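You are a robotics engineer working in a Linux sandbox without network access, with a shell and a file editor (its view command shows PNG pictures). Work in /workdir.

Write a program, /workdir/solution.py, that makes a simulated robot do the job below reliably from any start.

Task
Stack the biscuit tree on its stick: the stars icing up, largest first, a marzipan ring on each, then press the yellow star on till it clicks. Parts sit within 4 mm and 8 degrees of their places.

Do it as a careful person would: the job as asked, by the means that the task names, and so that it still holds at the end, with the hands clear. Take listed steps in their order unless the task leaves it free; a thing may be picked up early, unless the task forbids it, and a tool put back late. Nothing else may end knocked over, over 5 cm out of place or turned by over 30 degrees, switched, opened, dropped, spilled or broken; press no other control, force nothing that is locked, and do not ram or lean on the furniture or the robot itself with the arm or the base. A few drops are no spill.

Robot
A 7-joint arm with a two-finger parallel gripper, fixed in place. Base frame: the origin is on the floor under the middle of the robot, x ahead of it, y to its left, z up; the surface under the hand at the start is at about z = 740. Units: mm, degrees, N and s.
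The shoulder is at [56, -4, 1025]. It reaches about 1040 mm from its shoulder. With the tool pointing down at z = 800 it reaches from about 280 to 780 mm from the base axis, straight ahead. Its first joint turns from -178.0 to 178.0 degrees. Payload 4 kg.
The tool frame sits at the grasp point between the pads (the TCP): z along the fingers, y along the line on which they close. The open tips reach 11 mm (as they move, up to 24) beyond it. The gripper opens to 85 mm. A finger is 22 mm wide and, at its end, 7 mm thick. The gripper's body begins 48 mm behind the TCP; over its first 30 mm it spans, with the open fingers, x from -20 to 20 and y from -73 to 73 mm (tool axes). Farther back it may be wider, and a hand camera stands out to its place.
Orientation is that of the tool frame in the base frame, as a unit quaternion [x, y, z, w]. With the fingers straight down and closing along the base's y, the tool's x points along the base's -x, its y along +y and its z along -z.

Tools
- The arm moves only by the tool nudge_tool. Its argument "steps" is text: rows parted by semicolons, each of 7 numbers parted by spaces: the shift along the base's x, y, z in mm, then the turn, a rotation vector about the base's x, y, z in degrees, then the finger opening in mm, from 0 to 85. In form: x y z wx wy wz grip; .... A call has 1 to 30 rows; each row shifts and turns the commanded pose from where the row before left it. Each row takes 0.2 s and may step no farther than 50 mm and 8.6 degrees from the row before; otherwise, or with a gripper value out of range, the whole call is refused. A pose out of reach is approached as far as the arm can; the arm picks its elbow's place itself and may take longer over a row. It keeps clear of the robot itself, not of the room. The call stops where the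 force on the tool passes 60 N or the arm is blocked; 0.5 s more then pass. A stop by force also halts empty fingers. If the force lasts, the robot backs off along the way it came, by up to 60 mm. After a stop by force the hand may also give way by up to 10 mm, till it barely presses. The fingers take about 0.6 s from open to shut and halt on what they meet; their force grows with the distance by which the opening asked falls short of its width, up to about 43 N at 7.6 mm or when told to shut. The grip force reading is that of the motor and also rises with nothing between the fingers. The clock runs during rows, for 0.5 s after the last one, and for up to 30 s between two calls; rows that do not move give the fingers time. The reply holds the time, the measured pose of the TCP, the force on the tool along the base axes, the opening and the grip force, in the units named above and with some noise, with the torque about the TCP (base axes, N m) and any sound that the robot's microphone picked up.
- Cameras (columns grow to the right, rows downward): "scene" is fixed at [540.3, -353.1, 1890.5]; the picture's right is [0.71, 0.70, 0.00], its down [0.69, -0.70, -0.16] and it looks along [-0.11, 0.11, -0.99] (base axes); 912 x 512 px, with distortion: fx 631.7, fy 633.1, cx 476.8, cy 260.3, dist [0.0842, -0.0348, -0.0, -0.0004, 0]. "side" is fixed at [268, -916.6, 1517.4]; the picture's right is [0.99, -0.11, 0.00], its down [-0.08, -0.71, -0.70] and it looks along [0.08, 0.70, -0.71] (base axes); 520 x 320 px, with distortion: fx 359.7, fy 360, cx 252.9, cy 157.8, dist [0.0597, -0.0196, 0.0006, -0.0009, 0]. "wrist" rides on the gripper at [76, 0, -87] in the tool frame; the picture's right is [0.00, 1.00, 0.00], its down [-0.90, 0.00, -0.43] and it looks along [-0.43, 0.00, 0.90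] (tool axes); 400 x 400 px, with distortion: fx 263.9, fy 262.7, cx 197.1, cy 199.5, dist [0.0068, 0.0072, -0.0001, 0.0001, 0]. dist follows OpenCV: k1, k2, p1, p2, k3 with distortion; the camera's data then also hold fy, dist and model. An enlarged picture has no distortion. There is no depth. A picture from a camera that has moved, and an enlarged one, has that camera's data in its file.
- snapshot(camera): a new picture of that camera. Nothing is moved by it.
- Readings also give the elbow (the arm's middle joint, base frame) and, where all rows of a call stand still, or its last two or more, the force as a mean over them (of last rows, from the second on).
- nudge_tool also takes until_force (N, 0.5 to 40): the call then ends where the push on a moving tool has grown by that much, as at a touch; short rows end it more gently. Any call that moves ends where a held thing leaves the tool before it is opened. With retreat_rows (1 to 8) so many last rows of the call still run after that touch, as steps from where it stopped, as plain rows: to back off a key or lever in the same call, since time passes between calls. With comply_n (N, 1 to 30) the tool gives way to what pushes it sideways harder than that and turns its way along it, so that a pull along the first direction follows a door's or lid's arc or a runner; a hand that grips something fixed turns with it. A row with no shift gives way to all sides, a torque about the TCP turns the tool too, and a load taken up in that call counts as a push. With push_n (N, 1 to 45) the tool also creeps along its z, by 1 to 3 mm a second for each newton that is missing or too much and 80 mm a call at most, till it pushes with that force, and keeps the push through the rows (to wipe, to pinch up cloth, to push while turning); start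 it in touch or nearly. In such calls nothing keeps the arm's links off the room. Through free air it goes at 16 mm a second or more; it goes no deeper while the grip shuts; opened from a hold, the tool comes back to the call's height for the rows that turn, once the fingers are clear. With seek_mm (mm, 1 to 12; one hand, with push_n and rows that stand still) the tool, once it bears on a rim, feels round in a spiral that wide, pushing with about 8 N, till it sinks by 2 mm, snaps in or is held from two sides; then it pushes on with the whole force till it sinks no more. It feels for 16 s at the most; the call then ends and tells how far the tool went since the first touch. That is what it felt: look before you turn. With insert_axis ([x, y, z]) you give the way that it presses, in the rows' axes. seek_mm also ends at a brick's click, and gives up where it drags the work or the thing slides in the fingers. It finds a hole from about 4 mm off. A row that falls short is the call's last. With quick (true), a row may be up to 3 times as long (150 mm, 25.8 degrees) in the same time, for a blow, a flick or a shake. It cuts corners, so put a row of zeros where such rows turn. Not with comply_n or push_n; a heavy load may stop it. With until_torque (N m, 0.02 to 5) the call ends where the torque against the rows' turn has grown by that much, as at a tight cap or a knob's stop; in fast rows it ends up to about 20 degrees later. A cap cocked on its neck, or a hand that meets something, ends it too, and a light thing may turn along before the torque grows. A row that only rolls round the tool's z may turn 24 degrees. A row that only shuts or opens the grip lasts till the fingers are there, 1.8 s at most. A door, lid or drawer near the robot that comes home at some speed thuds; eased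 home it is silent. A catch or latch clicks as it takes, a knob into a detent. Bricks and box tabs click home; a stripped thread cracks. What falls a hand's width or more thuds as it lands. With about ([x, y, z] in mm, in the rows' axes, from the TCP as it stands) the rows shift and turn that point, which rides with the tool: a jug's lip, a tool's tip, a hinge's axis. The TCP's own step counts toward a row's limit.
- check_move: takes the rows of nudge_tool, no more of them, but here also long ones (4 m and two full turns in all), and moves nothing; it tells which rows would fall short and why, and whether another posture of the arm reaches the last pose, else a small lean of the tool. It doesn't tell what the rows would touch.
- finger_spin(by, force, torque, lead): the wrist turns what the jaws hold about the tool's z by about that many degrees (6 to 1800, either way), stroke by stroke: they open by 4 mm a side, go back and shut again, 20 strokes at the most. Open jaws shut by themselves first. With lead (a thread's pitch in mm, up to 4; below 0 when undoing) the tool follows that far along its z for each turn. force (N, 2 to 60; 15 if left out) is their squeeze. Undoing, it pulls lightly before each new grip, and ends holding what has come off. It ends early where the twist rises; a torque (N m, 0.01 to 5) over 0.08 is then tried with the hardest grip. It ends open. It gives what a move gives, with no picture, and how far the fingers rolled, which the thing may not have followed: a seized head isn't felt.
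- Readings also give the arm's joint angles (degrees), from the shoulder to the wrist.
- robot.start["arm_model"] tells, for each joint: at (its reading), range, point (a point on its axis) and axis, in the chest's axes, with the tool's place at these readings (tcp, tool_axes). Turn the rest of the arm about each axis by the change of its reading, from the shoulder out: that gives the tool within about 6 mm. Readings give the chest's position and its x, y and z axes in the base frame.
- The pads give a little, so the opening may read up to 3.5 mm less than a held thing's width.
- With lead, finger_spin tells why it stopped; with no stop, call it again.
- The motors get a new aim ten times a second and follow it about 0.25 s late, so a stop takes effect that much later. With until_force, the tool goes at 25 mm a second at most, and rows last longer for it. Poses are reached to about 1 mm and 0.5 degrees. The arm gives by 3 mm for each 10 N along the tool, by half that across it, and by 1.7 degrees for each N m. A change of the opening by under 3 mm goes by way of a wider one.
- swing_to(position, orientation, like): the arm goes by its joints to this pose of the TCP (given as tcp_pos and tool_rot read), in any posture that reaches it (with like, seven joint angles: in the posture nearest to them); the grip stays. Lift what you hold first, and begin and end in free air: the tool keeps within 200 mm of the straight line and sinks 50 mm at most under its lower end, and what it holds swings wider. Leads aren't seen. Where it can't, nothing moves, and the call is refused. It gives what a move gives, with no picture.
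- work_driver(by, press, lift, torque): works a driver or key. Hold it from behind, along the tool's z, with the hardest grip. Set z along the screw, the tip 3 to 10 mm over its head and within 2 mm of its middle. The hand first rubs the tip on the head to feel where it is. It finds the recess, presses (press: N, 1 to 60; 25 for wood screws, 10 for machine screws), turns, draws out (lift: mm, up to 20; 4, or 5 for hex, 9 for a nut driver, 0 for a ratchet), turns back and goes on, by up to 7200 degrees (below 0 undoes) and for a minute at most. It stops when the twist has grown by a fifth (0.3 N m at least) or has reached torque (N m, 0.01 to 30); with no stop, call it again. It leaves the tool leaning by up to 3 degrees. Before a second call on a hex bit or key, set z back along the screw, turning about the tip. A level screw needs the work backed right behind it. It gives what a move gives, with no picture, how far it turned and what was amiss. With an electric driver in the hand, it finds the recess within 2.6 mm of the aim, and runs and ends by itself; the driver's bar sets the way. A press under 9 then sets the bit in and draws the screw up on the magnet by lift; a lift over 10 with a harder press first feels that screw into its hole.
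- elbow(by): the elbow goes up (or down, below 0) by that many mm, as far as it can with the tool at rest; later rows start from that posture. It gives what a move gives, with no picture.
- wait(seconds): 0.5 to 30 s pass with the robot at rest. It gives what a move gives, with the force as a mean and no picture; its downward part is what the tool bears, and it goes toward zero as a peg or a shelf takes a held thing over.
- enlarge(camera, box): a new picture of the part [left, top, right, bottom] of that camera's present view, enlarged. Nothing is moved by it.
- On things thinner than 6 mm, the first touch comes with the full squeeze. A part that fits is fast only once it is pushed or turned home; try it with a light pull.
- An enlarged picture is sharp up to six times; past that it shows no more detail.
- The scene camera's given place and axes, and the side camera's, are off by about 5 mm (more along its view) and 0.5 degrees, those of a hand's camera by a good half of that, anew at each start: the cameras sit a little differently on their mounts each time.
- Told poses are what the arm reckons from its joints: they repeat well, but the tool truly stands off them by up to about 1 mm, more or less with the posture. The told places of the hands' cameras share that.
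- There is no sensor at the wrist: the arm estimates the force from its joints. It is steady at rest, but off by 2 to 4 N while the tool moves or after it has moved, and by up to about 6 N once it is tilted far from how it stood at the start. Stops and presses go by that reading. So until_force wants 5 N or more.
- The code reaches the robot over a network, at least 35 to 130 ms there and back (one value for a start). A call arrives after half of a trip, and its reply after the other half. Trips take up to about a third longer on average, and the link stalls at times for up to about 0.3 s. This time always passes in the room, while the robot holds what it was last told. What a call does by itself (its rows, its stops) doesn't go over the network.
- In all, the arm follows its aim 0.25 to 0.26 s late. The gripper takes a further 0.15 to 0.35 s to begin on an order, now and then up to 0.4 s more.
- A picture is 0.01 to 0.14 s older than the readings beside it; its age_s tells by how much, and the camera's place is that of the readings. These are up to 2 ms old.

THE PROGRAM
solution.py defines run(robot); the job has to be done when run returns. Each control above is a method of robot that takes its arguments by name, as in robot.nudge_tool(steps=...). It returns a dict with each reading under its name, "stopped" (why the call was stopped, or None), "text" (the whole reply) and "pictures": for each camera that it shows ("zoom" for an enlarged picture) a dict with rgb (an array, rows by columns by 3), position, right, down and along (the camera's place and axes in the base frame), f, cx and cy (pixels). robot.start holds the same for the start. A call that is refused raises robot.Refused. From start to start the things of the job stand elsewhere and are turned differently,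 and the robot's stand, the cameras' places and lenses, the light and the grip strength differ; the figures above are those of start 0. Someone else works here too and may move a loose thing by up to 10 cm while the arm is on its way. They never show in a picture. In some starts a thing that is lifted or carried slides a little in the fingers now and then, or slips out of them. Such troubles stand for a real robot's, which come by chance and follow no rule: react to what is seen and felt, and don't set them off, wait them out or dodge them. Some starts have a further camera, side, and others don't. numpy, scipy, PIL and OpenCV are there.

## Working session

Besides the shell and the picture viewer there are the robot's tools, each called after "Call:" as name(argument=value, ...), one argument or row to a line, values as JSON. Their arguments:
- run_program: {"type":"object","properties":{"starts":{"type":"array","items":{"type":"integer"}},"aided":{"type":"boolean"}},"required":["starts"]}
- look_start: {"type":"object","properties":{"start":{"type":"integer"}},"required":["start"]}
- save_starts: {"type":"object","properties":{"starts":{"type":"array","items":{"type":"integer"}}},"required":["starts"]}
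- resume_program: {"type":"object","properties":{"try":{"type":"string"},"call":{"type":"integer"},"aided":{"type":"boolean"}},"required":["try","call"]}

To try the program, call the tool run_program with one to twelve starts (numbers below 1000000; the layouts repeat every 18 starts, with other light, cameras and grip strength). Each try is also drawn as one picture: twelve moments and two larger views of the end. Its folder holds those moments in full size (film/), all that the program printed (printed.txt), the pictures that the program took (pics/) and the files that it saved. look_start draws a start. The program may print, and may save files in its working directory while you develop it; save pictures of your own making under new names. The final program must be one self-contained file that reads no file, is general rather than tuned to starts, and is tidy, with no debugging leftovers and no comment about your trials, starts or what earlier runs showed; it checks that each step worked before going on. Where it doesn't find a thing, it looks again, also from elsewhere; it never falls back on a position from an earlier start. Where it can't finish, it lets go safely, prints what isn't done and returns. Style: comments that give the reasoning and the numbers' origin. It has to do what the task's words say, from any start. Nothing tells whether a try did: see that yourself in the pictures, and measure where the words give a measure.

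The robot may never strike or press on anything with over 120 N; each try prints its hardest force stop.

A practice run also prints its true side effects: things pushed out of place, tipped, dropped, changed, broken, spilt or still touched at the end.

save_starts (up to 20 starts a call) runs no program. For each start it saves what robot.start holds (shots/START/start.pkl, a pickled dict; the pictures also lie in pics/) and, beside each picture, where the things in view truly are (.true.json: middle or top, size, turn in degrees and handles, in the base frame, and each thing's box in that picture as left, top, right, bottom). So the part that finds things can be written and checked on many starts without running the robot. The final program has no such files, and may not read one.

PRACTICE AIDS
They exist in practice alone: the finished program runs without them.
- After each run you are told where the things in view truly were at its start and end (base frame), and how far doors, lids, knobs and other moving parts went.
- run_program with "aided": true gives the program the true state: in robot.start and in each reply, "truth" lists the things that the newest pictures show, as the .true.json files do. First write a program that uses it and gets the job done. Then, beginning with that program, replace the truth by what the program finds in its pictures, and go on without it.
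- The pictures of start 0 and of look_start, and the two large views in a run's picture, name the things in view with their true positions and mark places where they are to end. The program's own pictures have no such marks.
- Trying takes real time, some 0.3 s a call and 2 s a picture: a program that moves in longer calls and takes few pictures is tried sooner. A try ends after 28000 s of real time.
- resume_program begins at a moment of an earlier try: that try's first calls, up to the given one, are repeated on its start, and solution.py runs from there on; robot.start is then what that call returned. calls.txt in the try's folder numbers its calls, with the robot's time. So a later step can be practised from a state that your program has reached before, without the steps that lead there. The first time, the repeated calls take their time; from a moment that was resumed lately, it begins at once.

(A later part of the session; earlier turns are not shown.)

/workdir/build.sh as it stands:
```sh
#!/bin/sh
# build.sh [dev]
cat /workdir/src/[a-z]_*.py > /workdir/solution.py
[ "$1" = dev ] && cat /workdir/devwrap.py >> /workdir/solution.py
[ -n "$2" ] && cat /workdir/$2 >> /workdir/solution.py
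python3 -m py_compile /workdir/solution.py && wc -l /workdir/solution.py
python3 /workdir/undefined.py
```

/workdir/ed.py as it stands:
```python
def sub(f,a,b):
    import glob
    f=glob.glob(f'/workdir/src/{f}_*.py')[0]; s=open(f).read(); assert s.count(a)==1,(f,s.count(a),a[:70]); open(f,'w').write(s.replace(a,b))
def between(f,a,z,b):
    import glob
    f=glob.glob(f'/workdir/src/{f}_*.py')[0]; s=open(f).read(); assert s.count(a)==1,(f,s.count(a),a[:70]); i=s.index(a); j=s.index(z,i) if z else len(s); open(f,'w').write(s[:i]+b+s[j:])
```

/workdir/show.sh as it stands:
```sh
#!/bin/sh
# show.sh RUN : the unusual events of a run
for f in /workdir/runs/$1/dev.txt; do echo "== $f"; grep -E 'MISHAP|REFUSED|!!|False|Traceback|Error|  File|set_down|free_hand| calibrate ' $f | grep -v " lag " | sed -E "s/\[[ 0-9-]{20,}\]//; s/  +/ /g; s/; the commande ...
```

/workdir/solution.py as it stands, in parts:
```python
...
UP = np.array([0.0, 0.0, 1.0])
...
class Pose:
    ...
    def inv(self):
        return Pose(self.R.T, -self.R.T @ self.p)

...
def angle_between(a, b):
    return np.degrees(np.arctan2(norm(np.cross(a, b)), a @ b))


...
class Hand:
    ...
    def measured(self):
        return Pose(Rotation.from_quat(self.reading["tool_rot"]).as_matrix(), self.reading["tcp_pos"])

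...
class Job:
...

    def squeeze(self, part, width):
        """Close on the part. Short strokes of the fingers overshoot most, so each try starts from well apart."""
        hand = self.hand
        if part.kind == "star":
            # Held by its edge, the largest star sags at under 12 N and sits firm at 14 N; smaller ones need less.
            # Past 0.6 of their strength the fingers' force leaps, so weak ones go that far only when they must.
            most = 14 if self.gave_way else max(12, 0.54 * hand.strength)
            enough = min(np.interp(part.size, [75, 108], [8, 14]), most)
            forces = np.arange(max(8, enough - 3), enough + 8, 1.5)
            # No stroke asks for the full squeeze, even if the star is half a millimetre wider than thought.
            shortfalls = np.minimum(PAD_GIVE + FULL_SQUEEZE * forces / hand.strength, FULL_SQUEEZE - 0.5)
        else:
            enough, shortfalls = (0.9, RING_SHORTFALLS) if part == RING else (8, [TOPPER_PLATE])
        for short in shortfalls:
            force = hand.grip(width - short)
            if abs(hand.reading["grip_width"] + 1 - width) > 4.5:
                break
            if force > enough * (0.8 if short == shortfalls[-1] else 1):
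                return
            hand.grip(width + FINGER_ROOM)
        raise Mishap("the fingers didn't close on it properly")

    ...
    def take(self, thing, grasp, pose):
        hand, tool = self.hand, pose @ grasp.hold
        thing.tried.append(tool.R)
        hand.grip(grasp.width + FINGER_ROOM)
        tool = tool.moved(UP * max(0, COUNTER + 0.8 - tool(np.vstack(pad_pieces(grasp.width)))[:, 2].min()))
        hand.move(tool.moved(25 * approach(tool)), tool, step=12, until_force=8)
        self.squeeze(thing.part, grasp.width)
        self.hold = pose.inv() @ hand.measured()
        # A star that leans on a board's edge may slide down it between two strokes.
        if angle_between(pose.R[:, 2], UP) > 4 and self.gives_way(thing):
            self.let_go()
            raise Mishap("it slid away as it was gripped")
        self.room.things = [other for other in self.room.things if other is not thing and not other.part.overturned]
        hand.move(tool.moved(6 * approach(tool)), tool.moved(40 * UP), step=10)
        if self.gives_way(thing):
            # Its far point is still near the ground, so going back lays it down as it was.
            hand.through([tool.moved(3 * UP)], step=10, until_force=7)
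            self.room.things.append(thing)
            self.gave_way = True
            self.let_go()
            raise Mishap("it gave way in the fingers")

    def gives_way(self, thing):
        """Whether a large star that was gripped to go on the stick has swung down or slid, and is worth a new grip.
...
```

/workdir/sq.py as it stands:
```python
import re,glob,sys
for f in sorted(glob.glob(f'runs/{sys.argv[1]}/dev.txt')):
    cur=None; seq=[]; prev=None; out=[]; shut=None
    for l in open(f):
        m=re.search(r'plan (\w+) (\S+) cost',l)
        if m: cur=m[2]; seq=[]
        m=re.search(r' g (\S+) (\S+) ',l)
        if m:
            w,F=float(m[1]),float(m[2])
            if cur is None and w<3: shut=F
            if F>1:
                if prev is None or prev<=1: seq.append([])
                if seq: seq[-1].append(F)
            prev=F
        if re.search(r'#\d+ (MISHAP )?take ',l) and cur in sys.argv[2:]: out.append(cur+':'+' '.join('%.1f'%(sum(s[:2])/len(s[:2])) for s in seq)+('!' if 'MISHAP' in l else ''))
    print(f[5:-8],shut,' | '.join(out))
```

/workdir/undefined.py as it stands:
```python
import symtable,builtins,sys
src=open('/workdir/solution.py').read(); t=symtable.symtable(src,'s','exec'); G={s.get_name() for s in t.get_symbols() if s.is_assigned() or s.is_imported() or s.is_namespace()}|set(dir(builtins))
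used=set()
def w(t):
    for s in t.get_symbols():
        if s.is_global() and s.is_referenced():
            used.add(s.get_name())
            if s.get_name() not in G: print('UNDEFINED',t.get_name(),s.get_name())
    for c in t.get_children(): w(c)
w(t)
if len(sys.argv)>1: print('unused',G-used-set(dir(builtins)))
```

Call:
run_program(
  starts=[40,112,108,36,125,130,107,134,52],
  aided=true,
)

```text
start 40: the program ran to its end; ended at 185 s after 135 calls; force stops 0; side effects: none; picture: runs/049_start40/film.png
truly, at the start (base frame, mm): tree stand middle [541.0, -293.0, 834.0], turned -136.0 degrees; star biscuit middle [732.0, -258.0, 760.0], turned -57.0 degrees; marzipan ring middle [704.0, 66.0, 746.0], turned 162.0 degrees; star biscuit middle [473.0, -149.0, 745.0], turned -135.0 degrees; marzipan ring middle [809.0, -52.0, 746.0], turned 11.0 degrees; star biscuit middle [338.0, -307.0, 758.0], turned 83.0 degrees; marzipan ring middle [791.0, -124.0, 764.0], turned 34.0 degrees; star biscuit middle [645.0, -33.0, 763.0], turned -43.0 degrees; marzipan ring middle [584.0, -191.0, 746.0], turned -129.0 degrees; star biscuit middle [315.0, -654.0, 754.0], turned 18.0 degrees; marzipan ring middle [147.0, -358.0, 746.0], turned 74.0 degrees; star biscuit middle [667.0, -364.0, 745.0], turned -86.0 degrees; marzipan ring middle [398.0, -391.0, 764.0], turned -140.0 degrees; star biscuit middle [608.0, 58.0, 757.0], turned 146.0 degrees; marzipan ring middle [170.0, -433.0, 746.0], turned 68.0 degrees; sugar star middle [582.0, -402.0, 763.0], turned 55.0 degrees
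truly, at the end (base frame, mm): tree stand middle [541.0, -293.0, 834.0], turned -136.0 degrees; star biscuit middle [541.0, -293.0, 765.0], turned -45.0 degrees; marzipan ring middle [704.0, 66.0, 746.0], turned 162.0 degrees; star biscuit middle [473.0, -149.0, 745.0], turned -135.0 degrees; marzipan ring middle [809.0, -52.0, 746.0], turned 11.0 degrees; star biscuit middle [338.0, -307.0, 758.0], turned 83.0 degrees; marzipan ring middle [791.0, -124.0, 764.0], turned 34.0 degrees; star biscuit middle [645.0, -33.0, 763.0], turned -43.0 degrees; marzipan ring middle [584.0, -191.0, 746.0], turned -129.0 degrees; star biscuit middle [315.0, -654.0, 754.0], turned 18.0 degrees; marzipan ring middle [147.0, -358.0, 746.0], turned 74.0 degrees; star biscuit middle [667.0, -364.0, 745.0], turned -86.0 degrees; marzipan ring middle [398.0, -391.0, 764.0], turned -140.0 degrees; star biscuit middle [608.0, 58.0, 757.0], turned 146.0 degrees; marzipan ring middle [170.0, -433.0, 746.0], turned 68.0 degrees; sugar star middle [582.0, -402.0, 763.0], turned 55.0 degrees
stacked 1 real 217 cpu 15

start 112: the program ran to its end; ended at 149 s after 102 calls; force stops 0; side effects: none; picture: runs/049_start112/film.png
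truly, at the start (base frame, mm): tree stand middle [541.0, -293.0, 834.0], turned -136.0 degrees; star biscuit middle [732.0, -258.0, 760.0], turned -57.0 degrees; marzipan ring middle [704.0, 66.0, 746.0], turned 162.0 degrees; star biscuit middle [473.0, -149.0, 745.0], turned -135.0 degrees; marzipan ring middle [809.0, -52.0, 746.0], turned 11.0 degrees; star biscuit middle [338.0, -307.0, 758.0], turned 83.0 degrees; marzipan ring middle [791.0, -124.0, 764.0], turned 34.0 degrees; star biscuit middle [645.0, -33.0, 763.0], turned -43.0 degrees; marzipan ring middle [584.0, -191.0, 746.0], turned -128.0 degrees; star biscuit middle [315.0, -654.0, 754.0], turned 18.0 degrees; marzipan ring middle [147.0, -358.0, 746.0], turned 74.0 degrees; star biscuit middle [667.0, -364.0, 745.0], turned -86.0 degrees; marzipan ring middle [398.0, -391.0, 764.0], turned -140.0 degrees; star biscuit middle [608.0, 58.0, 757.0], turned 146.0 degrees; marzipan ring middle [170.0, -433.0, 746.0], turned 68.0 degrees; sugar star middle [582.0, -402.0, 763.0], turned 55.0 degrees
truly, at the end (base frame, mm): tree stand middle [541.0, -293.0, 834.0], turned -136.0 degrees; star biscuit middle [541.0, -294.0, 765.0], turned -30.0 degrees; marzipan ring middle [704.0, 66.0, 746.0], turned 162.0 degrees; star biscuit middle [473.0, -149.0, 745.0], turned -135.0 degrees; marzipan ring middle [809.0, -52.0, 746.0], turned 11.0 degrees; star biscuit middle [338.0, -307.0, 758.0], turned 83.0 degrees; marzipan ring middle [791.0, -124.0, 764.0], turned 34.0 degrees; star biscuit middle [645.0, -33.0, 763.0], turned -43.0 degrees; marzipan ring middle [584.0, -191.0, 746.0], turned -128.0 degrees; star biscuit middle [315.0, -654.0, 754.0], turned 18.0 degrees; marzipan ring middle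 [147.0, -358.0, 746.0], turned 74.0 degrees; star biscuit middle [667.0, -364.0, 745.0], turned -86.0 degrees; marzipan ring middle [398.0, -391.0, 764.0], turned -140.0 degrees; star biscuit middle [608.0, 58.0, 757.0], turned 146.0 degrees; marzipan ring middle [170.0, -433.0, 746.0], turned 68.0 degrees; sugar star middle [582.0, -402.0, 763.0], turned 55.0 degrees
stacked 1 real 177 cpu 16

start 108: the program ran to its end; ended at 163 s after 113 calls; force stops 0; side effects: none; picture: runs/049_start108/film.png
truly, at the start (base frame, mm): tree stand middle [581.0, -171.0, 834.0], turned -133.0 degrees; star biscuit middle [693.0, 188.0, 759.0], turned 152.0 degrees; marzipan ring middle [579.0, 142.0, 746.0], turned -81.0 degrees; star biscuit middle [238.0, -354.0, 755.0], turned 146.0 degrees; marzipan ring middle [563.0, -264.0, 746.0], turned -74.0 degrees; star biscuit middle [595.0, -459.0, 745.0], turned 164.0 degrees; marzipan ring middle [861.0, 36.0, 746.0], turned 78.0 degrees; star biscuit middle [685.0, -55.0, 763.0], turned 11.0 degrees; marzipan ring middle [341.0, -267.0, 764.0], turned -77.0 degrees; star biscuit middle [462.0, -515.0, 745.0], turned -29.0 degrees; marzipan ring middle [474.0, -102.0, 746.0], turned -86.0 degrees; star biscuit middle [858.0, -54.0, 761.0], turned -135.0 degrees; marzipan ring middle [373.0, -211.0, 764.0], turned -168.0 degrees; star biscuit middle [757.0, -199.0, 745.0], turned -79.0 degrees; marzipan ring middle [323.0, -125.0, 746.0], turned -148.0 degrees; sugar star middle [650.0, -266.0, 763.0], turned 59.0 degrees
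truly, at the end (base frame, mm): tree stand middle [581.0, -171.0, 834.0], turned -133.0 degrees; star biscuit middle [581.0, -171.0, 765.0], turned 90.0 degrees; marzipan ring middle [579.0, 142.0, 746.0], turned -81.0 degrees; star biscuit middle [238.0, -354.0, 755.0], turned 146.0 degrees; marzipan ring middle [563.0, -264.0, 746.0], turned -74.0 degrees; star biscuit middle [595.0, -459.0, 745.0], turned 164.0 degrees; marzipan ring middle [861.0, 36.0, 746.0], turned 78.0 degrees; star biscuit middle [685.0, -55.0, 763.0], turned 11.0 degrees; marzipan ring middle [341.0, -267.0, 764.0], turned -77.0 degrees; star biscuit middle [462.0, -515.0, 745.0], turned -29.0 degrees; marzipan ring middle [474.0, -102.0, 746.0], turned -86.0 degrees; star biscuit middle [869.0, -66.0, 755.0], turned -135.0 degrees; marzipan ring middle [373.0, -211.0, 764.0], turned -168.0 degrees; star biscuit middle [757.0, -199.0, 745.0], turned -79.0 degrees; marzipan ring middle [323.0, -125.0, 746.0], turned -148.0 degrees; sugar star middle [650.0, -266.0, 763.0], turned 59.0 degrees
stacked 1 real 187 cpu 14

start 36: the program ran to its end; ended at 266 s after 159 calls; force stops 0; side effects: none; picture: runs/049_start36/film.png
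truly, at the start (base frame, mm): tree stand middle [581.0, -171.0, 834.0], turned -133.0 degrees; star biscuit middle [693.0, 188.0, 759.0], turned 152.0 degrees; marzipan ring middle [579.0, 142.0, 746.0], turned -81.0 degrees; star biscuit middle [238.0, -354.0, 755.0], turned 146.0 degrees; marzipan ring middle [563.0, -264.0, 746.0], turned -74.0 degrees; star biscuit middle [595.0, -459.0, 745.0], turned 164.0 degrees; marzipan ring middle [861.0, 36.0, 746.0], turned 78.0 degrees; star biscuit middle [685.0, -55.0, 763.0], turned 11.0 degrees; marzipan ring middle [341.0, -267.0, 764.0], turned -77.0 degrees; star biscuit middle [462.0, -515.0, 745.0], turned -29.0 degrees; marzipan ring middle [474.0, -102.0, 746.0], turned -86.0 degrees; star biscuit middle [858.0, -54.0, 761.0], turned -135.0 degrees; marzipan ring middle [373.0, -211.0, 764.0], turned -168.0 degrees; star biscuit middle [757.0, -199.0, 745.0], turned -79.0 degrees; marzipan ring middle [323.0, -125.0, 746.0], turned -148.0 degrees; sugar star middle [650.0, -266.0, 763.0], turned 59.0 degrees
truly, at the end (base frame, mm): tree stand middle [581.0, -171.0, 834.0], turned -133.0 degrees; star biscuit middle [581.0, -172.0, 765.0], turned 105.0 degrees; marzipan ring middle [579.0, 142.0, 746.0], turned -81.0 degrees; star biscuit middle [238.0, -354.0, 755.0], turned 146.0 degrees; marzipan ring middle [563.0, -264.0, 746.0], turned -74.0 degrees; star biscuit middle [595.0, -459.0, 745.0], turned 164.0 degrees; marzipan ring middle [861.0, 36.0, 746.0], turned 78.0 degrees; star biscuit middle [686.0, -104.0, 763.0], turned 63.0 degrees; marzipan ring middle [341.0, -267.0, 764.0], turned -77.0 degrees; star biscuit middle [462.0, -515.0, 745.0], turned -29.0 degrees; marzipan ring middle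 [474.0, -102.0, 746.0], turned -86.0 degrees; star biscuit middle [869.0, -66.0, 755.0], turned -135.0 degrees; marzipan ring middle [373.0, -211.0, 764.0], turned -168.0 degrees; star biscuit middle [757.0, -199.0, 745.0], turned -79.0 degrees; marzipan ring middle [323.0, -125.0, 746.0], turned -148.0 degrees; sugar star middle [650.0, -266.0, 763.0], turned 59.0 degrees
stacked 1 real 287 cpu 23

start 125: the program ran to its end; ended at 178 s after 134 calls; force stops 0; side effects: none; picture: runs/049_start125/film.png
truly, at the start (base frame, mm): tree stand middle [444.0, 409.0, 834.0], turned 42.0 degrees; star biscuit middle [257.0, 661.0, 760.0], turned 113.0 degrees; marzipan ring middle [82.0, 362.0, 746.0], turned -12.0 degrees; star biscuit middle [523.0, 57.0, 763.0], turned -131.0 degrees; marzipan ring middle [348.0, 612.0, 746.0], turned 127.0 degrees; star biscuit middle [544.0, 278.0, 763.0], turned 1.0 degrees; marzipan ring middle [129.0, 631.0, 746.0], turned 13.0 degrees; star biscuit middle [314.0, 288.0, 745.0], turned -43.0 degrees; marzipan ring middle [593.0, 186.0, 764.0], turned -31.0 degrees; star biscuit middle [691.0, 252.0, 754.0], turned 14.0 degrees; marzipan ring middle [466.0, -23.0, 746.0], turned -33.0 degrees; star biscuit middle [9.0, 496.0, 745.0], turned -100.0 degrees; marzipan ring middle [420.0, 226.0, 764.0], turned 32.0 degrees; star biscuit middle [240.0, 522.0, 763.0], turned 43.0 degrees; marzipan ring middle [361.0, 93.0, 746.0], turned -149.0 degrees; sugar star middle [565.0, -23.0, 763.0], turned 98.0 degrees
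truly, at the end (base frame, mm): tree stand middle [444.0, 409.0, 834.0], turned 42.0 degrees; star biscuit middle [444.0, 409.0, 765.0], turned 135.0 degrees; marzipan ring middle [82.0, 362.0, 746.0], turned -12.0 degrees; star biscuit middle [523.0, 57.0, 763.0], turned -131.0 degrees; marzipan ring middle [348.0, 612.0, 746.0], turned 127.0 degrees; star biscuit middle [544.0, 278.0, 763.0], turned 1.0 degrees; marzipan ring middle [129.0, 631.0, 746.0], turned 13.0 degrees; star biscuit middle [314.0, 288.0, 745.0], turned -43.0 degrees; marzipan ring middle [593.0, 186.0, 764.0], turned -31.0 degrees; star biscuit middle [691.0, 252.0, 754.0], turned 14.0 degrees; marzipan ring middle [466.0, -23.0, 746.0], turned -33.0 degrees; star biscuit middle [9.0, 496.0, 745.0], turned -100.0 degrees; marzipan ring middle [420.0, 226.0, 764.0], turned 32.0 degrees; star biscuit middle [240.0, 522.0, 763.0], turned 44.0 degrees; marzipan ring middle [361.0, 93.0, 746.0], turned -149.0 degrees; sugar star middle [565.0, -23.0, 763.0], turned 98.0 degrees
stacked 1 real 202 cpu 13

start 130: the program ran to its end; ended at 160 s after 117 calls; force stops 0; side effects: none; picture: runs/049_start130/film.png
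truly, at the start (base frame, mm): tree stand middle [541.0, -293.0, 834.0], turned -136.0 degrees; star biscuit middle [732.0, -258.0, 760.0], turned -57.0 degrees; marzipan ring middle [704.0, 66.0, 746.0], turned 162.0 degrees; star biscuit middle [473.0, -149.0, 745.0], turned -135.0 degrees; marzipan ring middle [809.0, -52.0, 746.0], turned 11.0 degrees; star biscuit middle [338.0, -307.0, 758.0], turned 83.0 degrees; marzipan ring middle [791.0, -124.0, 764.0], turned 34.0 degrees; star biscuit middle [645.0, -33.0, 763.0], turned -43.0 degrees; marzipan ring middle [584.0, -191.0, 746.0], turned -129.0 degrees; star biscuit middle [315.0, -654.0, 754.0], turned 18.0 degrees; marzipan ring middle [147.0, -358.0, 746.0], turned 74.0 degrees; star biscuit middle [667.0, -364.0, 745.0], turned -86.0 degrees; marzipan ring middle [398.0, -391.0, 764.0], turned -140.0 degrees; star biscuit middle [608.0, 58.0, 757.0], turned 146.0 degrees; marzipan ring middle [170.0, -433.0, 746.0], turned 68.0 degrees; sugar star middle [582.0, -402.0, 763.0], turned 55.0 degrees
truly, at the end (base frame, mm): tree stand middle [541.0, -293.0, 834.0], turned -136.0 degrees; star biscuit middle [542.0, -293.0, 765.0], turned -45.0 degrees; marzipan ring middle [704.0, 66.0, 746.0], turned 162.0 degrees; star biscuit middle [473.0, -149.0, 745.0], turned -135.0 degrees; marzipan ring middle [809.0, -52.0, 746.0], turned 11.0 degrees; star biscuit middle [338.0, -307.0, 758.0], turned 83.0 degrees; marzipan ring middle [791.0, -124.0, 764.0], turned 34.0 degrees; star biscuit middle [645.0, -33.0, 763.0], turned -43.0 degrees; marzipan ring middle [584.0, -191.0, 746.0], turned -129.0 degrees; star biscuit middle [315.0, -654.0, 754.0], turned 18.0 degrees; marzipan ring middle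 [147.0, -358.0, 746.0], turned 74.0 degrees; star biscuit middle [667.0, -364.0, 745.0], turned -86.0 degrees; marzipan ring middle [398.0, -391.0, 764.0], turned -140.0 degrees; star biscuit middle [608.0, 58.0, 757.0], turned 146.0 degrees; marzipan ring middle [170.0, -433.0, 746.0], turned 68.0 degrees; sugar star middle [582.0, -402.0, 763.0], turned 55.0 degrees
stacked 1 real 188 cpu 13

start 107: the program ran to its end; ended at 138 s after 102 calls; force stops 0; side effects: none; picture: runs/049_start107/film.png
truly, at the start (base frame, mm): tree stand middle [444.0, 409.0, 834.0], turned 42.0 degrees; star biscuit middle [257.0, 661.0, 760.0], turned 113.0 degrees; marzipan ring middle [82.0, 362.0, 746.0], turned -12.0 degrees; star biscuit middle [523.0, 57.0, 763.0], turned -131.0 degrees; marzipan ring middle [348.0, 612.0, 746.0], turned 127.0 degrees; star biscuit middle [544.0, 278.0, 763.0], turned 1.0 degrees; marzipan ring middle [129.0, 631.0, 746.0], turned 13.0 degrees; star biscuit middle [314.0, 288.0, 745.0], turned -43.0 degrees; marzipan ring middle [593.0, 186.0, 764.0], turned -31.0 degrees; star biscuit middle [691.0, 252.0, 754.0], turned 14.0 degrees; marzipan ring middle [466.0, -23.0, 746.0], turned -33.0 degrees; star biscuit middle [9.0, 496.0, 745.0], turned -100.0 degrees; marzipan ring middle [420.0, 226.0, 764.0], turned 32.0 degrees; star biscuit middle [240.0, 522.0, 763.0], turned 43.0 degrees; marzipan ring middle [361.0, 93.0, 746.0], turned -149.0 degrees; sugar star middle [565.0, -23.0, 763.0], turned 98.0 degrees
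truly, at the end (base frame, mm): tree stand middle [444.0, 409.0, 834.0], turned 42.0 degrees; star biscuit middle [444.0, 408.0, 765.0], turned 60.0 degrees; marzipan ring middle [82.0, 362.0, 746.0], turned -12.0 degrees; star biscuit middle [523.0, 57.0, 763.0], turned -131.0 degrees; marzipan ring middle [348.0, 612.0, 746.0], turned 127.0 degrees; star biscuit middle [544.0, 278.0, 763.0], turned 1.0 degrees; marzipan ring middle [129.0, 631.0, 746.0], turned 13.0 degrees; star biscuit middle [314.0, 288.0, 745.0], turned -43.0 degrees; marzipan ring middle [593.0, 186.0, 764.0], turned -31.0 degrees; star biscuit middle [691.0, 252.0, 754.0], turned 14.0 degrees; marzipan ring middle [466.0, -23.0, 746.0], turned -33.0 degrees; star biscuit middle [9.0, 496.0, 745.0], turned -100.0 degrees; marzipan ring middle [420.0, 226.0, 764.0], turned 32.0 degrees; star biscuit middle [240.0, 522.0, 763.0], turned 43.0 degrees; marzipan ring middle [361.0, 93.0, 746.0], turned -149.0 degrees; sugar star middle [565.0, -23.0, 763.0], turned 98.0 degrees
stacked 1 real 159 cpu 14

start 134: the program ran to its end; ended at 140 s after 100 calls; force stops 0; side effects: none; picture: runs/049_start134/film.png
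truly, at the start (base frame, mm): tree stand middle [612.0, -145.0, 834.0], turned -135.0 degrees; star biscuit middle [763.0, -45.0, 763.0], turned -135.0 degrees; marzipan ring middle [494.0, -90.0, 746.0], turned 13.0 degrees; star biscuit middle [410.0, -274.0, 763.0], turned -97.0 degrees; marzipan ring middle [698.0, 252.0, 746.0], turned -40.0 degrees; star biscuit middle [616.0, -329.0, 756.0], turned -149.0 degrees; marzipan ring middle [465.0, -43.0, 746.0], turned -97.0 degrees; star biscuit middle [778.0, 204.0, 754.0], turned 99.0 degrees; marzipan ring middle [322.0, -129.0, 746.0], turned 130.0 degrees; star biscuit middle [234.0, -319.0, 745.0], turned 40.0 degrees; marzipan ring middle [504.0, -200.0, 764.0], turned -23.0 degrees; star biscuit middle [581.0, 0.0, 745.0], turned -146.0 degrees; marzipan ring middle [532.0, -427.0, 746.0], turned 87.0 degrees; star biscuit middle [526.0, 72.0, 745.0], turned -73.0 degrees; marzipan ring middle [416.0, -397.0, 764.0], turned -52.0 degrees; sugar star middle [708.0, -193.0, 763.0], turned 67.0 degrees
truly, at the end (base frame, mm): tree stand middle [612.0, -145.0, 834.0], turned -135.0 degrees; star biscuit middle [611.0, -146.0, 765.0], turned -15.0 degrees; marzipan ring middle [494.0, -90.0, 746.0], turned 13.0 degrees; star biscuit middle [410.0, -274.0, 763.0], turned -97.0 degrees; marzipan ring middle [698.0, 252.0, 746.0], turned -40.0 degrees; star biscuit middle [616.0, -329.0, 756.0], turned -149.0 degrees; marzipan ring middle [465.0, -43.0, 746.0], turned -97.0 degrees; star biscuit middle [778.0, 204.0, 754.0], turned 99.0 degrees; marzipan ring middle [322.0, -129.0, 746.0], turned 130.0 degrees; star biscuit middle [234.0, -319.0, 745.0], turned 40.0 degrees; marzipan ring middle [504.0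, -200.0, 764.0], turned -23.0 degrees; star biscuit middle [581.0, 0.0, 745.0], turned -146.0 degrees; marzipan ring middle [532.0, -427.0, 746.0], turned 87.0 degrees; star biscuit middle [526.0, 72.0, 745.0], turned -73.0 degrees; marzipan ring middle [416.0, -397.0, 764.0], turned -52.0 degrees; sugar star middle [708.0, -193.0, 763.0], turned 67.0 degrees
stacked 1 real 171 cpu 12

start 52: the program ran to its end; ended at 106 s after 80 calls; force stops 0; side effects: none; picture: runs/049_start52/film.png
truly, at the start (base frame, mm): tree stand middle [576.0, -322.0, 834.0], turned -135.0 degrees; star biscuit middle [723.0, -164.0, 763.0], turned 50.0 degrees; marzipan ring middle [530.0, -199.0, 751.0], turned 103.0 degrees; star biscuit middle [435.0, -474.0, 763.0], turned 55.0 degrees; marzipan ring middle [663.0, -113.0, 764.0], turned -17.0 degrees; star biscuit middle [592.0, -514.0, 755.0], turned -114.0 degrees; marzipan ring middle [544.0, -41.0, 746.0], turned -155.0 degrees; star biscuit middle [817.0, -31.0, 745.0], turned -134.0 degrees; marzipan ring middle [525.0, -437.0, 764.0], turned 83.0 degrees; star biscuit middle [314.0, -607.0, 745.0], turned -34.0 degrees; marzipan ring middle [526.0, -585.0, 746.0], turned 74.0 degrees; star biscuit middle [885.0, -250.0, 745.0], turned -74.0 degrees; marzipan ring middle [328.0, -512.0, 764.0], turned 9.0 degrees; star biscuit middle [440.0, -208.0, 745.0], turned -53.0 degrees; marzipan ring middle [491.0, -262.0, 746.0], turned -71.0 degrees; sugar star middle [246.0, -525.0, 763.0], turned 177.0 degrees
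truly, at the end (base frame, mm): tree stand middle [576.0, -322.0, 834.0], turned -135.0 degrees; star biscuit middle [576.0, -322.0, 765.0], turned 0.0 degrees; marzipan ring middle [530.0, -199.0, 751.0], turned 103.0 degrees; star biscuit middle [435.0, -474.0, 763.0], turned 55.0 degrees; marzipan ring middle [663.0, -113.0, 764.0], turned -17.0 degrees; star biscuit middle [592.0, -514.0, 755.0], turned -114.0 degrees; marzipan ring middle [544.0, -41.0, 746.0], turned -155.0 degrees; star biscuit middle [817.0, -31.0, 745.0], turned -134.0 degrees; marzipan ring middle [525.0, -437.0, 764.0], turned 83.0 degrees; star biscuit middle [314.0, -607.0, 745.0], turned -34.0 degrees; marzipan ring middle [526.0, -585.0, 746.0], turned 74.0 degrees; star biscuit middle [885.0, -250.0, 745.0], turned -74.0 degrees; marzipan ring middle [328.0, -512.0, 764.0], turned 9.0 degrees; star biscuit middle [440.0, -208.0, 745.0], turned -53.0 degrees; marzipan ring middle [491.0, -262.0, 746.0], turned -71.0 degrees; sugar star middle [246.0, -525.0, 763.0], turned 177.0 degrees
stacked 1 real 129 cpu 10
```

```bash
cd /workdir && python3 sq.py '049*' 108; python3 sg.py '049*' 108; ./show.sh '049*' 150 | grep -vE "free_hand|add False|calibrate|heard: snap|REFUSED|sees_seated False|The tree is|^=="; awk '/plan star/{f=1} f' runs/049_start36/dev.txt | head -26 | cut -c1-110
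```

```text
049_start107 27.2 108:11.2 14.4
049_start108 24.4 108:13.9 14.8! | 108:13.8 16.7
049_start112 16.8 108:8.3 10.3 12.2
049_start125 21.5 108:11.2 10.9 11.4 14.0 14.2! | 108:11.0 11.1 11.2 14.1
049_start130 30.2 108:10.7 14.8! | 108:10.4 10.8 14.5
049_start134 18.3 108:9.3 9.1 11.2 11.4 13.5
049_start36 16.3 108:11.9! | 108:10.9 12.4 | 108:14.7 | 108:15.1
049_start40 19.8 108:9.8 12.5 12.8 15.1! | 108:9.9 9.6 12.9 12.7 15.4
049_start52 17.0 108:12.2
049_start134 s108 lean 20 n5 F13.5 t0 0.3 out 0.8 dz 0.5 t1 0.3 [0.3, 0.2, 0.2, 0.2]
049_start36 s108 lean 20 n1 F15.3 t0 0.2 out 0.6 dz 0.7 t1 0.4 [0.2, 0.3, 0.2, 0.2]
049_start112 s108 lean 35 n3 F12.1 t0 0.1 out 0.6 dz -0.1 t1 0.0 [0.2, 0.2, 0.3, 0.3]
049_start40 s108 lean 25 n5 F15.6 t0 14.9 out 0.5 dz -0.3 t1 14.9 [0.6, 0.2, 0.3, 0.3]
049_start52 s108 lean 20 n1 F11.8 t0 0.1 out 0.5 dz 0.5 t1 0.2 [0.3, 0.3, 0.3, 0.3]
049_start107 s108 lean 20 n2 F14.8 t0 0.2 out 0.3 dz 0.1 t1 0.0 [0.2, 0.1, 0.1, 0.0]
049_start36 s108 lean 20 n2 F12.0 t0 13.8 out 0.3 dz -1.6 t1 14.7 []
049_start108 s108 lean 20 n2 F16.5 t0 14.9 out 0.3 dz -0.2 t1 15.2 [0.3, 0.2, 0.3, 0.2]
049_start130 s108 lean 25 n3 F14.8 t0 15.0 out 0.2 dz -0.2 t1 15.0 [0.1, 0.1, 0.1, 0.0]
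049_start125 s108 lean 20 n4 F14.3 t0 14.8 out 0.0 dz -0.1 t1 14.9 [0.1, 0.2, 0.1, 0.1]
 74 #41 MISHAP reach_for it is no longer where it was | 19_reach_for_0 green n2 m0.03 p[255.6 661.4 760.7] d[-1.6 0.2 0.8] tilt15.9 ERR[-51.4 -37.6 15
 91 #53 MISHAP take it slid away as it was gripped | 20_sight_0 green n1 m0.93 p[697.3 192. 761.4] d[3.4 4.2 2.6] tilt14.7 ERR[-2.7 -4. 4.4] t15
 77 #39 MISHAP reach_for it is no longer where it was | 19_reach_for_0 green n2 m0.08 p[ 731.8 -260.7 761.8] d[ 0.3 -2.4 2.3] tilt18.2 ERR[-59.2 -3.7 
 102 #67 MISHAP take it slid away as it was gripped | 20_sight_0 green n1 m0.88 p[259.5 665.6 762.1] d[3.1 4.9 2.1] tilt14.7 ERR[-4.5 -2.4 4.1] t15
 90 #54 MISHAP take it slid away as it was gripped | 20_sight_0 green n1 m0.92 p[ 734.3 -262.9 761.6] d[ 2.6 -3.9 1.7] tilt14.4 ERR[-2.7 1.1 2.6] t14
 92 #53 MISHAP take the fingers didn't close on it properly | 19_reach_for_0 green n2 m0.98 p[693. 187.9 759.1] d[ 1.2 -0.1 -0.1] tilt17.8 ERR[-0. -0.
 138 #78 MISHAP sight it can't be made out in the fingers | 26_sight_0 green n8 m0.09 p[ 591.2 -166.3 967.2] d[ 11. 4.6 -10.1] tilt1.5 ERR[ 7.2 -19.3 
 138 #78 MISHAP over_tip it can't be made out in the fingers | 26_sight_0 green n8 m0.09 p[ 591.2 -166.3 967.2] d[ 11. 4.6 -10.1] tilt1.5 ERR[ 7.2 -19
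 153 #83 set_down None
 214 #109 set_down None
 104 #64 MISHAP take it slid away as it was gripped | 22_sight_0 green n1 m0.90 p[ 734.4 -262.6 761.8] d[ 2.7 -4.3 2.3] tilt13.3 ERR[-3.6 1.4 2.8] t13
   64 #36 plan star 108 cost 0.6 lean 20 width 57 q[  14.   56.    0.   65.    0.   57. -139.]
   64 #37    . nudge [674.6, 163.2, 921.9] F [-0.3, -1.2, -0.2] g 85.1 0.1 [ 28  47  33  63 -29  70 -87] 
   73 #38    . nudge [675.7, 155.1, 900.2] F [-0.8, -1.3, 0.8] g 85.1 0.1 [  31   53   42   59  -34   76 -120]
   75 #39    . nudge [675.3, 155.4, 834.9] F [-0.8, -1.1, 0.8] g 85.1 0.0 [  32   57   40   64  -36   68 -118]
   76 #40 reach_for 19_reach_for_0 green n2 m0.98 p[693.  187.9 759.1] d[ 1.2 -0.1 -0.1] tilt17.8 ERR[-0.  -0.
   76 #41    . nudge [675.3, 155.3, 835.4] F [-0.5, -1.3, 0.4] g 68.3 0.0 [  32   57   40   64  -36   68 -118]
   78 #42    . nudge [675.3, 155.3, 835.3] F [-0.5, -1.0, 0.4] g 68.3 0.0 [  32   57   40   64  -36   68 -118]
   79 #43    . nudge [677.0, 155.4, 790.0] F [-0.7, -0.7, 0.9] g 68.3 0.1 [  31   60   38   66  -38   63 -117]
   81 #44    . nudge [676.8, 155.2, 789.8] F [-0.3, -0.8, 0.9] g 56.8 11.8 [  31   60   38   66  -38   62 -117
   82 #45    . nudge [676.8, 155.2, 789.8] F [-0.2, -1.0, 0.8] g 56.8 12.0 [  31   60   38   66  -38   62 -117
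   83 #46    . nudge [676.8, 155.2, 789.9] F [0.1, -1.3, 0.6] g 68.0 0.1 [  31   60   38   66  -38   62 -117] 
   85 #47    . nudge [676.8, 155.2, 789.8] F [-0.3, -1.3, 0.5] g 68.0 0.0 [  31   60   38   66  -38   62 -117]
   86 #48    . nudge [676.8, 155.2, 789.9] F [-0.3, -1.2, 0.6] g 52.5 0.3 [  31   60   38   66  -38   62 -117]
   87 #49    . nudge [676.8, 155.2, 789.9] F [-0.4, -1.2, 0.5] g 52.5 0.0 [  31   60   38   66  -38   62 -117]
   88 #50    . nudge [676.8, 155.2, 789.8] F [-0.6, -1.2, 0.4] g 68.3 0.0 [  31   60   38   66  -38   62 -117]
   89 #51    . nudge [676.8, 155.2, 789.8] F [-0.5, -1.4, 0.3] g 68.3 0.0 [  31   60   38   66  -38   62 -117]
   90 #52    . nudge [676.8, 155.2, 789.9] F [-0.2, -1.3, 0.1] g 51.2 0.0 [  31   60   38   66  -38   62 -117]
   91 #53    . nudge [676.8, 155.2, 789.9] F [-0.5, -1.7, -0.1] g 51.2 0.1 [  31   60   38   66  -38   62 -117
   92 #53 MISHAP take the fingers didn't close on it properly | 19_reach_for_0 green n2 m0.98 p[693.  187.9 75
   92 #53 PRINT the 108 mm star: the fingers didn't close on it properly
   92 #54    . nudge [676.8, 155.2, 789.8] F [-0.4, -1.9, -0.4] g 62.4 0.1 [  31   60   38   66  -38   62 -117
   93 #55    . nudge [676.8, 155.2, 789.8] F [-0.4, -1.5, -0.5] g 62.4 0.1 [  31   60   38   66  -38   62 -117
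   94 #56    . nudge [675.4, 155.8, 819.9] F [-1.4, -1.2, -0.8] g 62.4 0.1 [  31   58   39   65  -36   65 -118
   95 #56 free_hand False
   95 #56 add False
   95 #57    . nudge [675.9, 155.9, 1009.1] F [-0.9, -1.0, -1.1] g 62.4 0.1 [  29   49   43   45  -32   91 -12
```

```bash
cd /workdir && python3 - <<'EOF'
from ed import *
sub('f',"def squeeze(self, part, width):","def squeeze(self, part, width, firmly):")
sub('f',"most = 14 if self.gave_way else","most = 14 if firmly else")
sub('f',"""        self.squeeze(thing.part, grasp.width)
        self.hold = pose.inv() @ hand.measured()
        # A star that leans on a board's edge may slide down it between two strokes.
        if angle_between(pose.R[:, 2], UP) > 4 and self.gives_way(thing):
""","""        # A star that leans on a board's edge shifts as it is gripped, and may slide down between two strokes.
        leans = angle_between(pose.R[:, 2], UP) > 4
        self.squeeze(thing.part, grasp.width, firmly=leans or self.gave_way)
        self.hold = pose.inv() @ hand.measured()
        if leans and self.gives_way(thing):
""")
EOF
./build.sh && cp solution.py solution_050.py && awk 'length>120' solution.py | wc -l && python3 -c "import ast;ast.parse(open('solution.py').read())" && (python3 -m pyflakes solution.py 2>/dev/null; true)
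```

```text
1814 /workdir/solution.py
0
```

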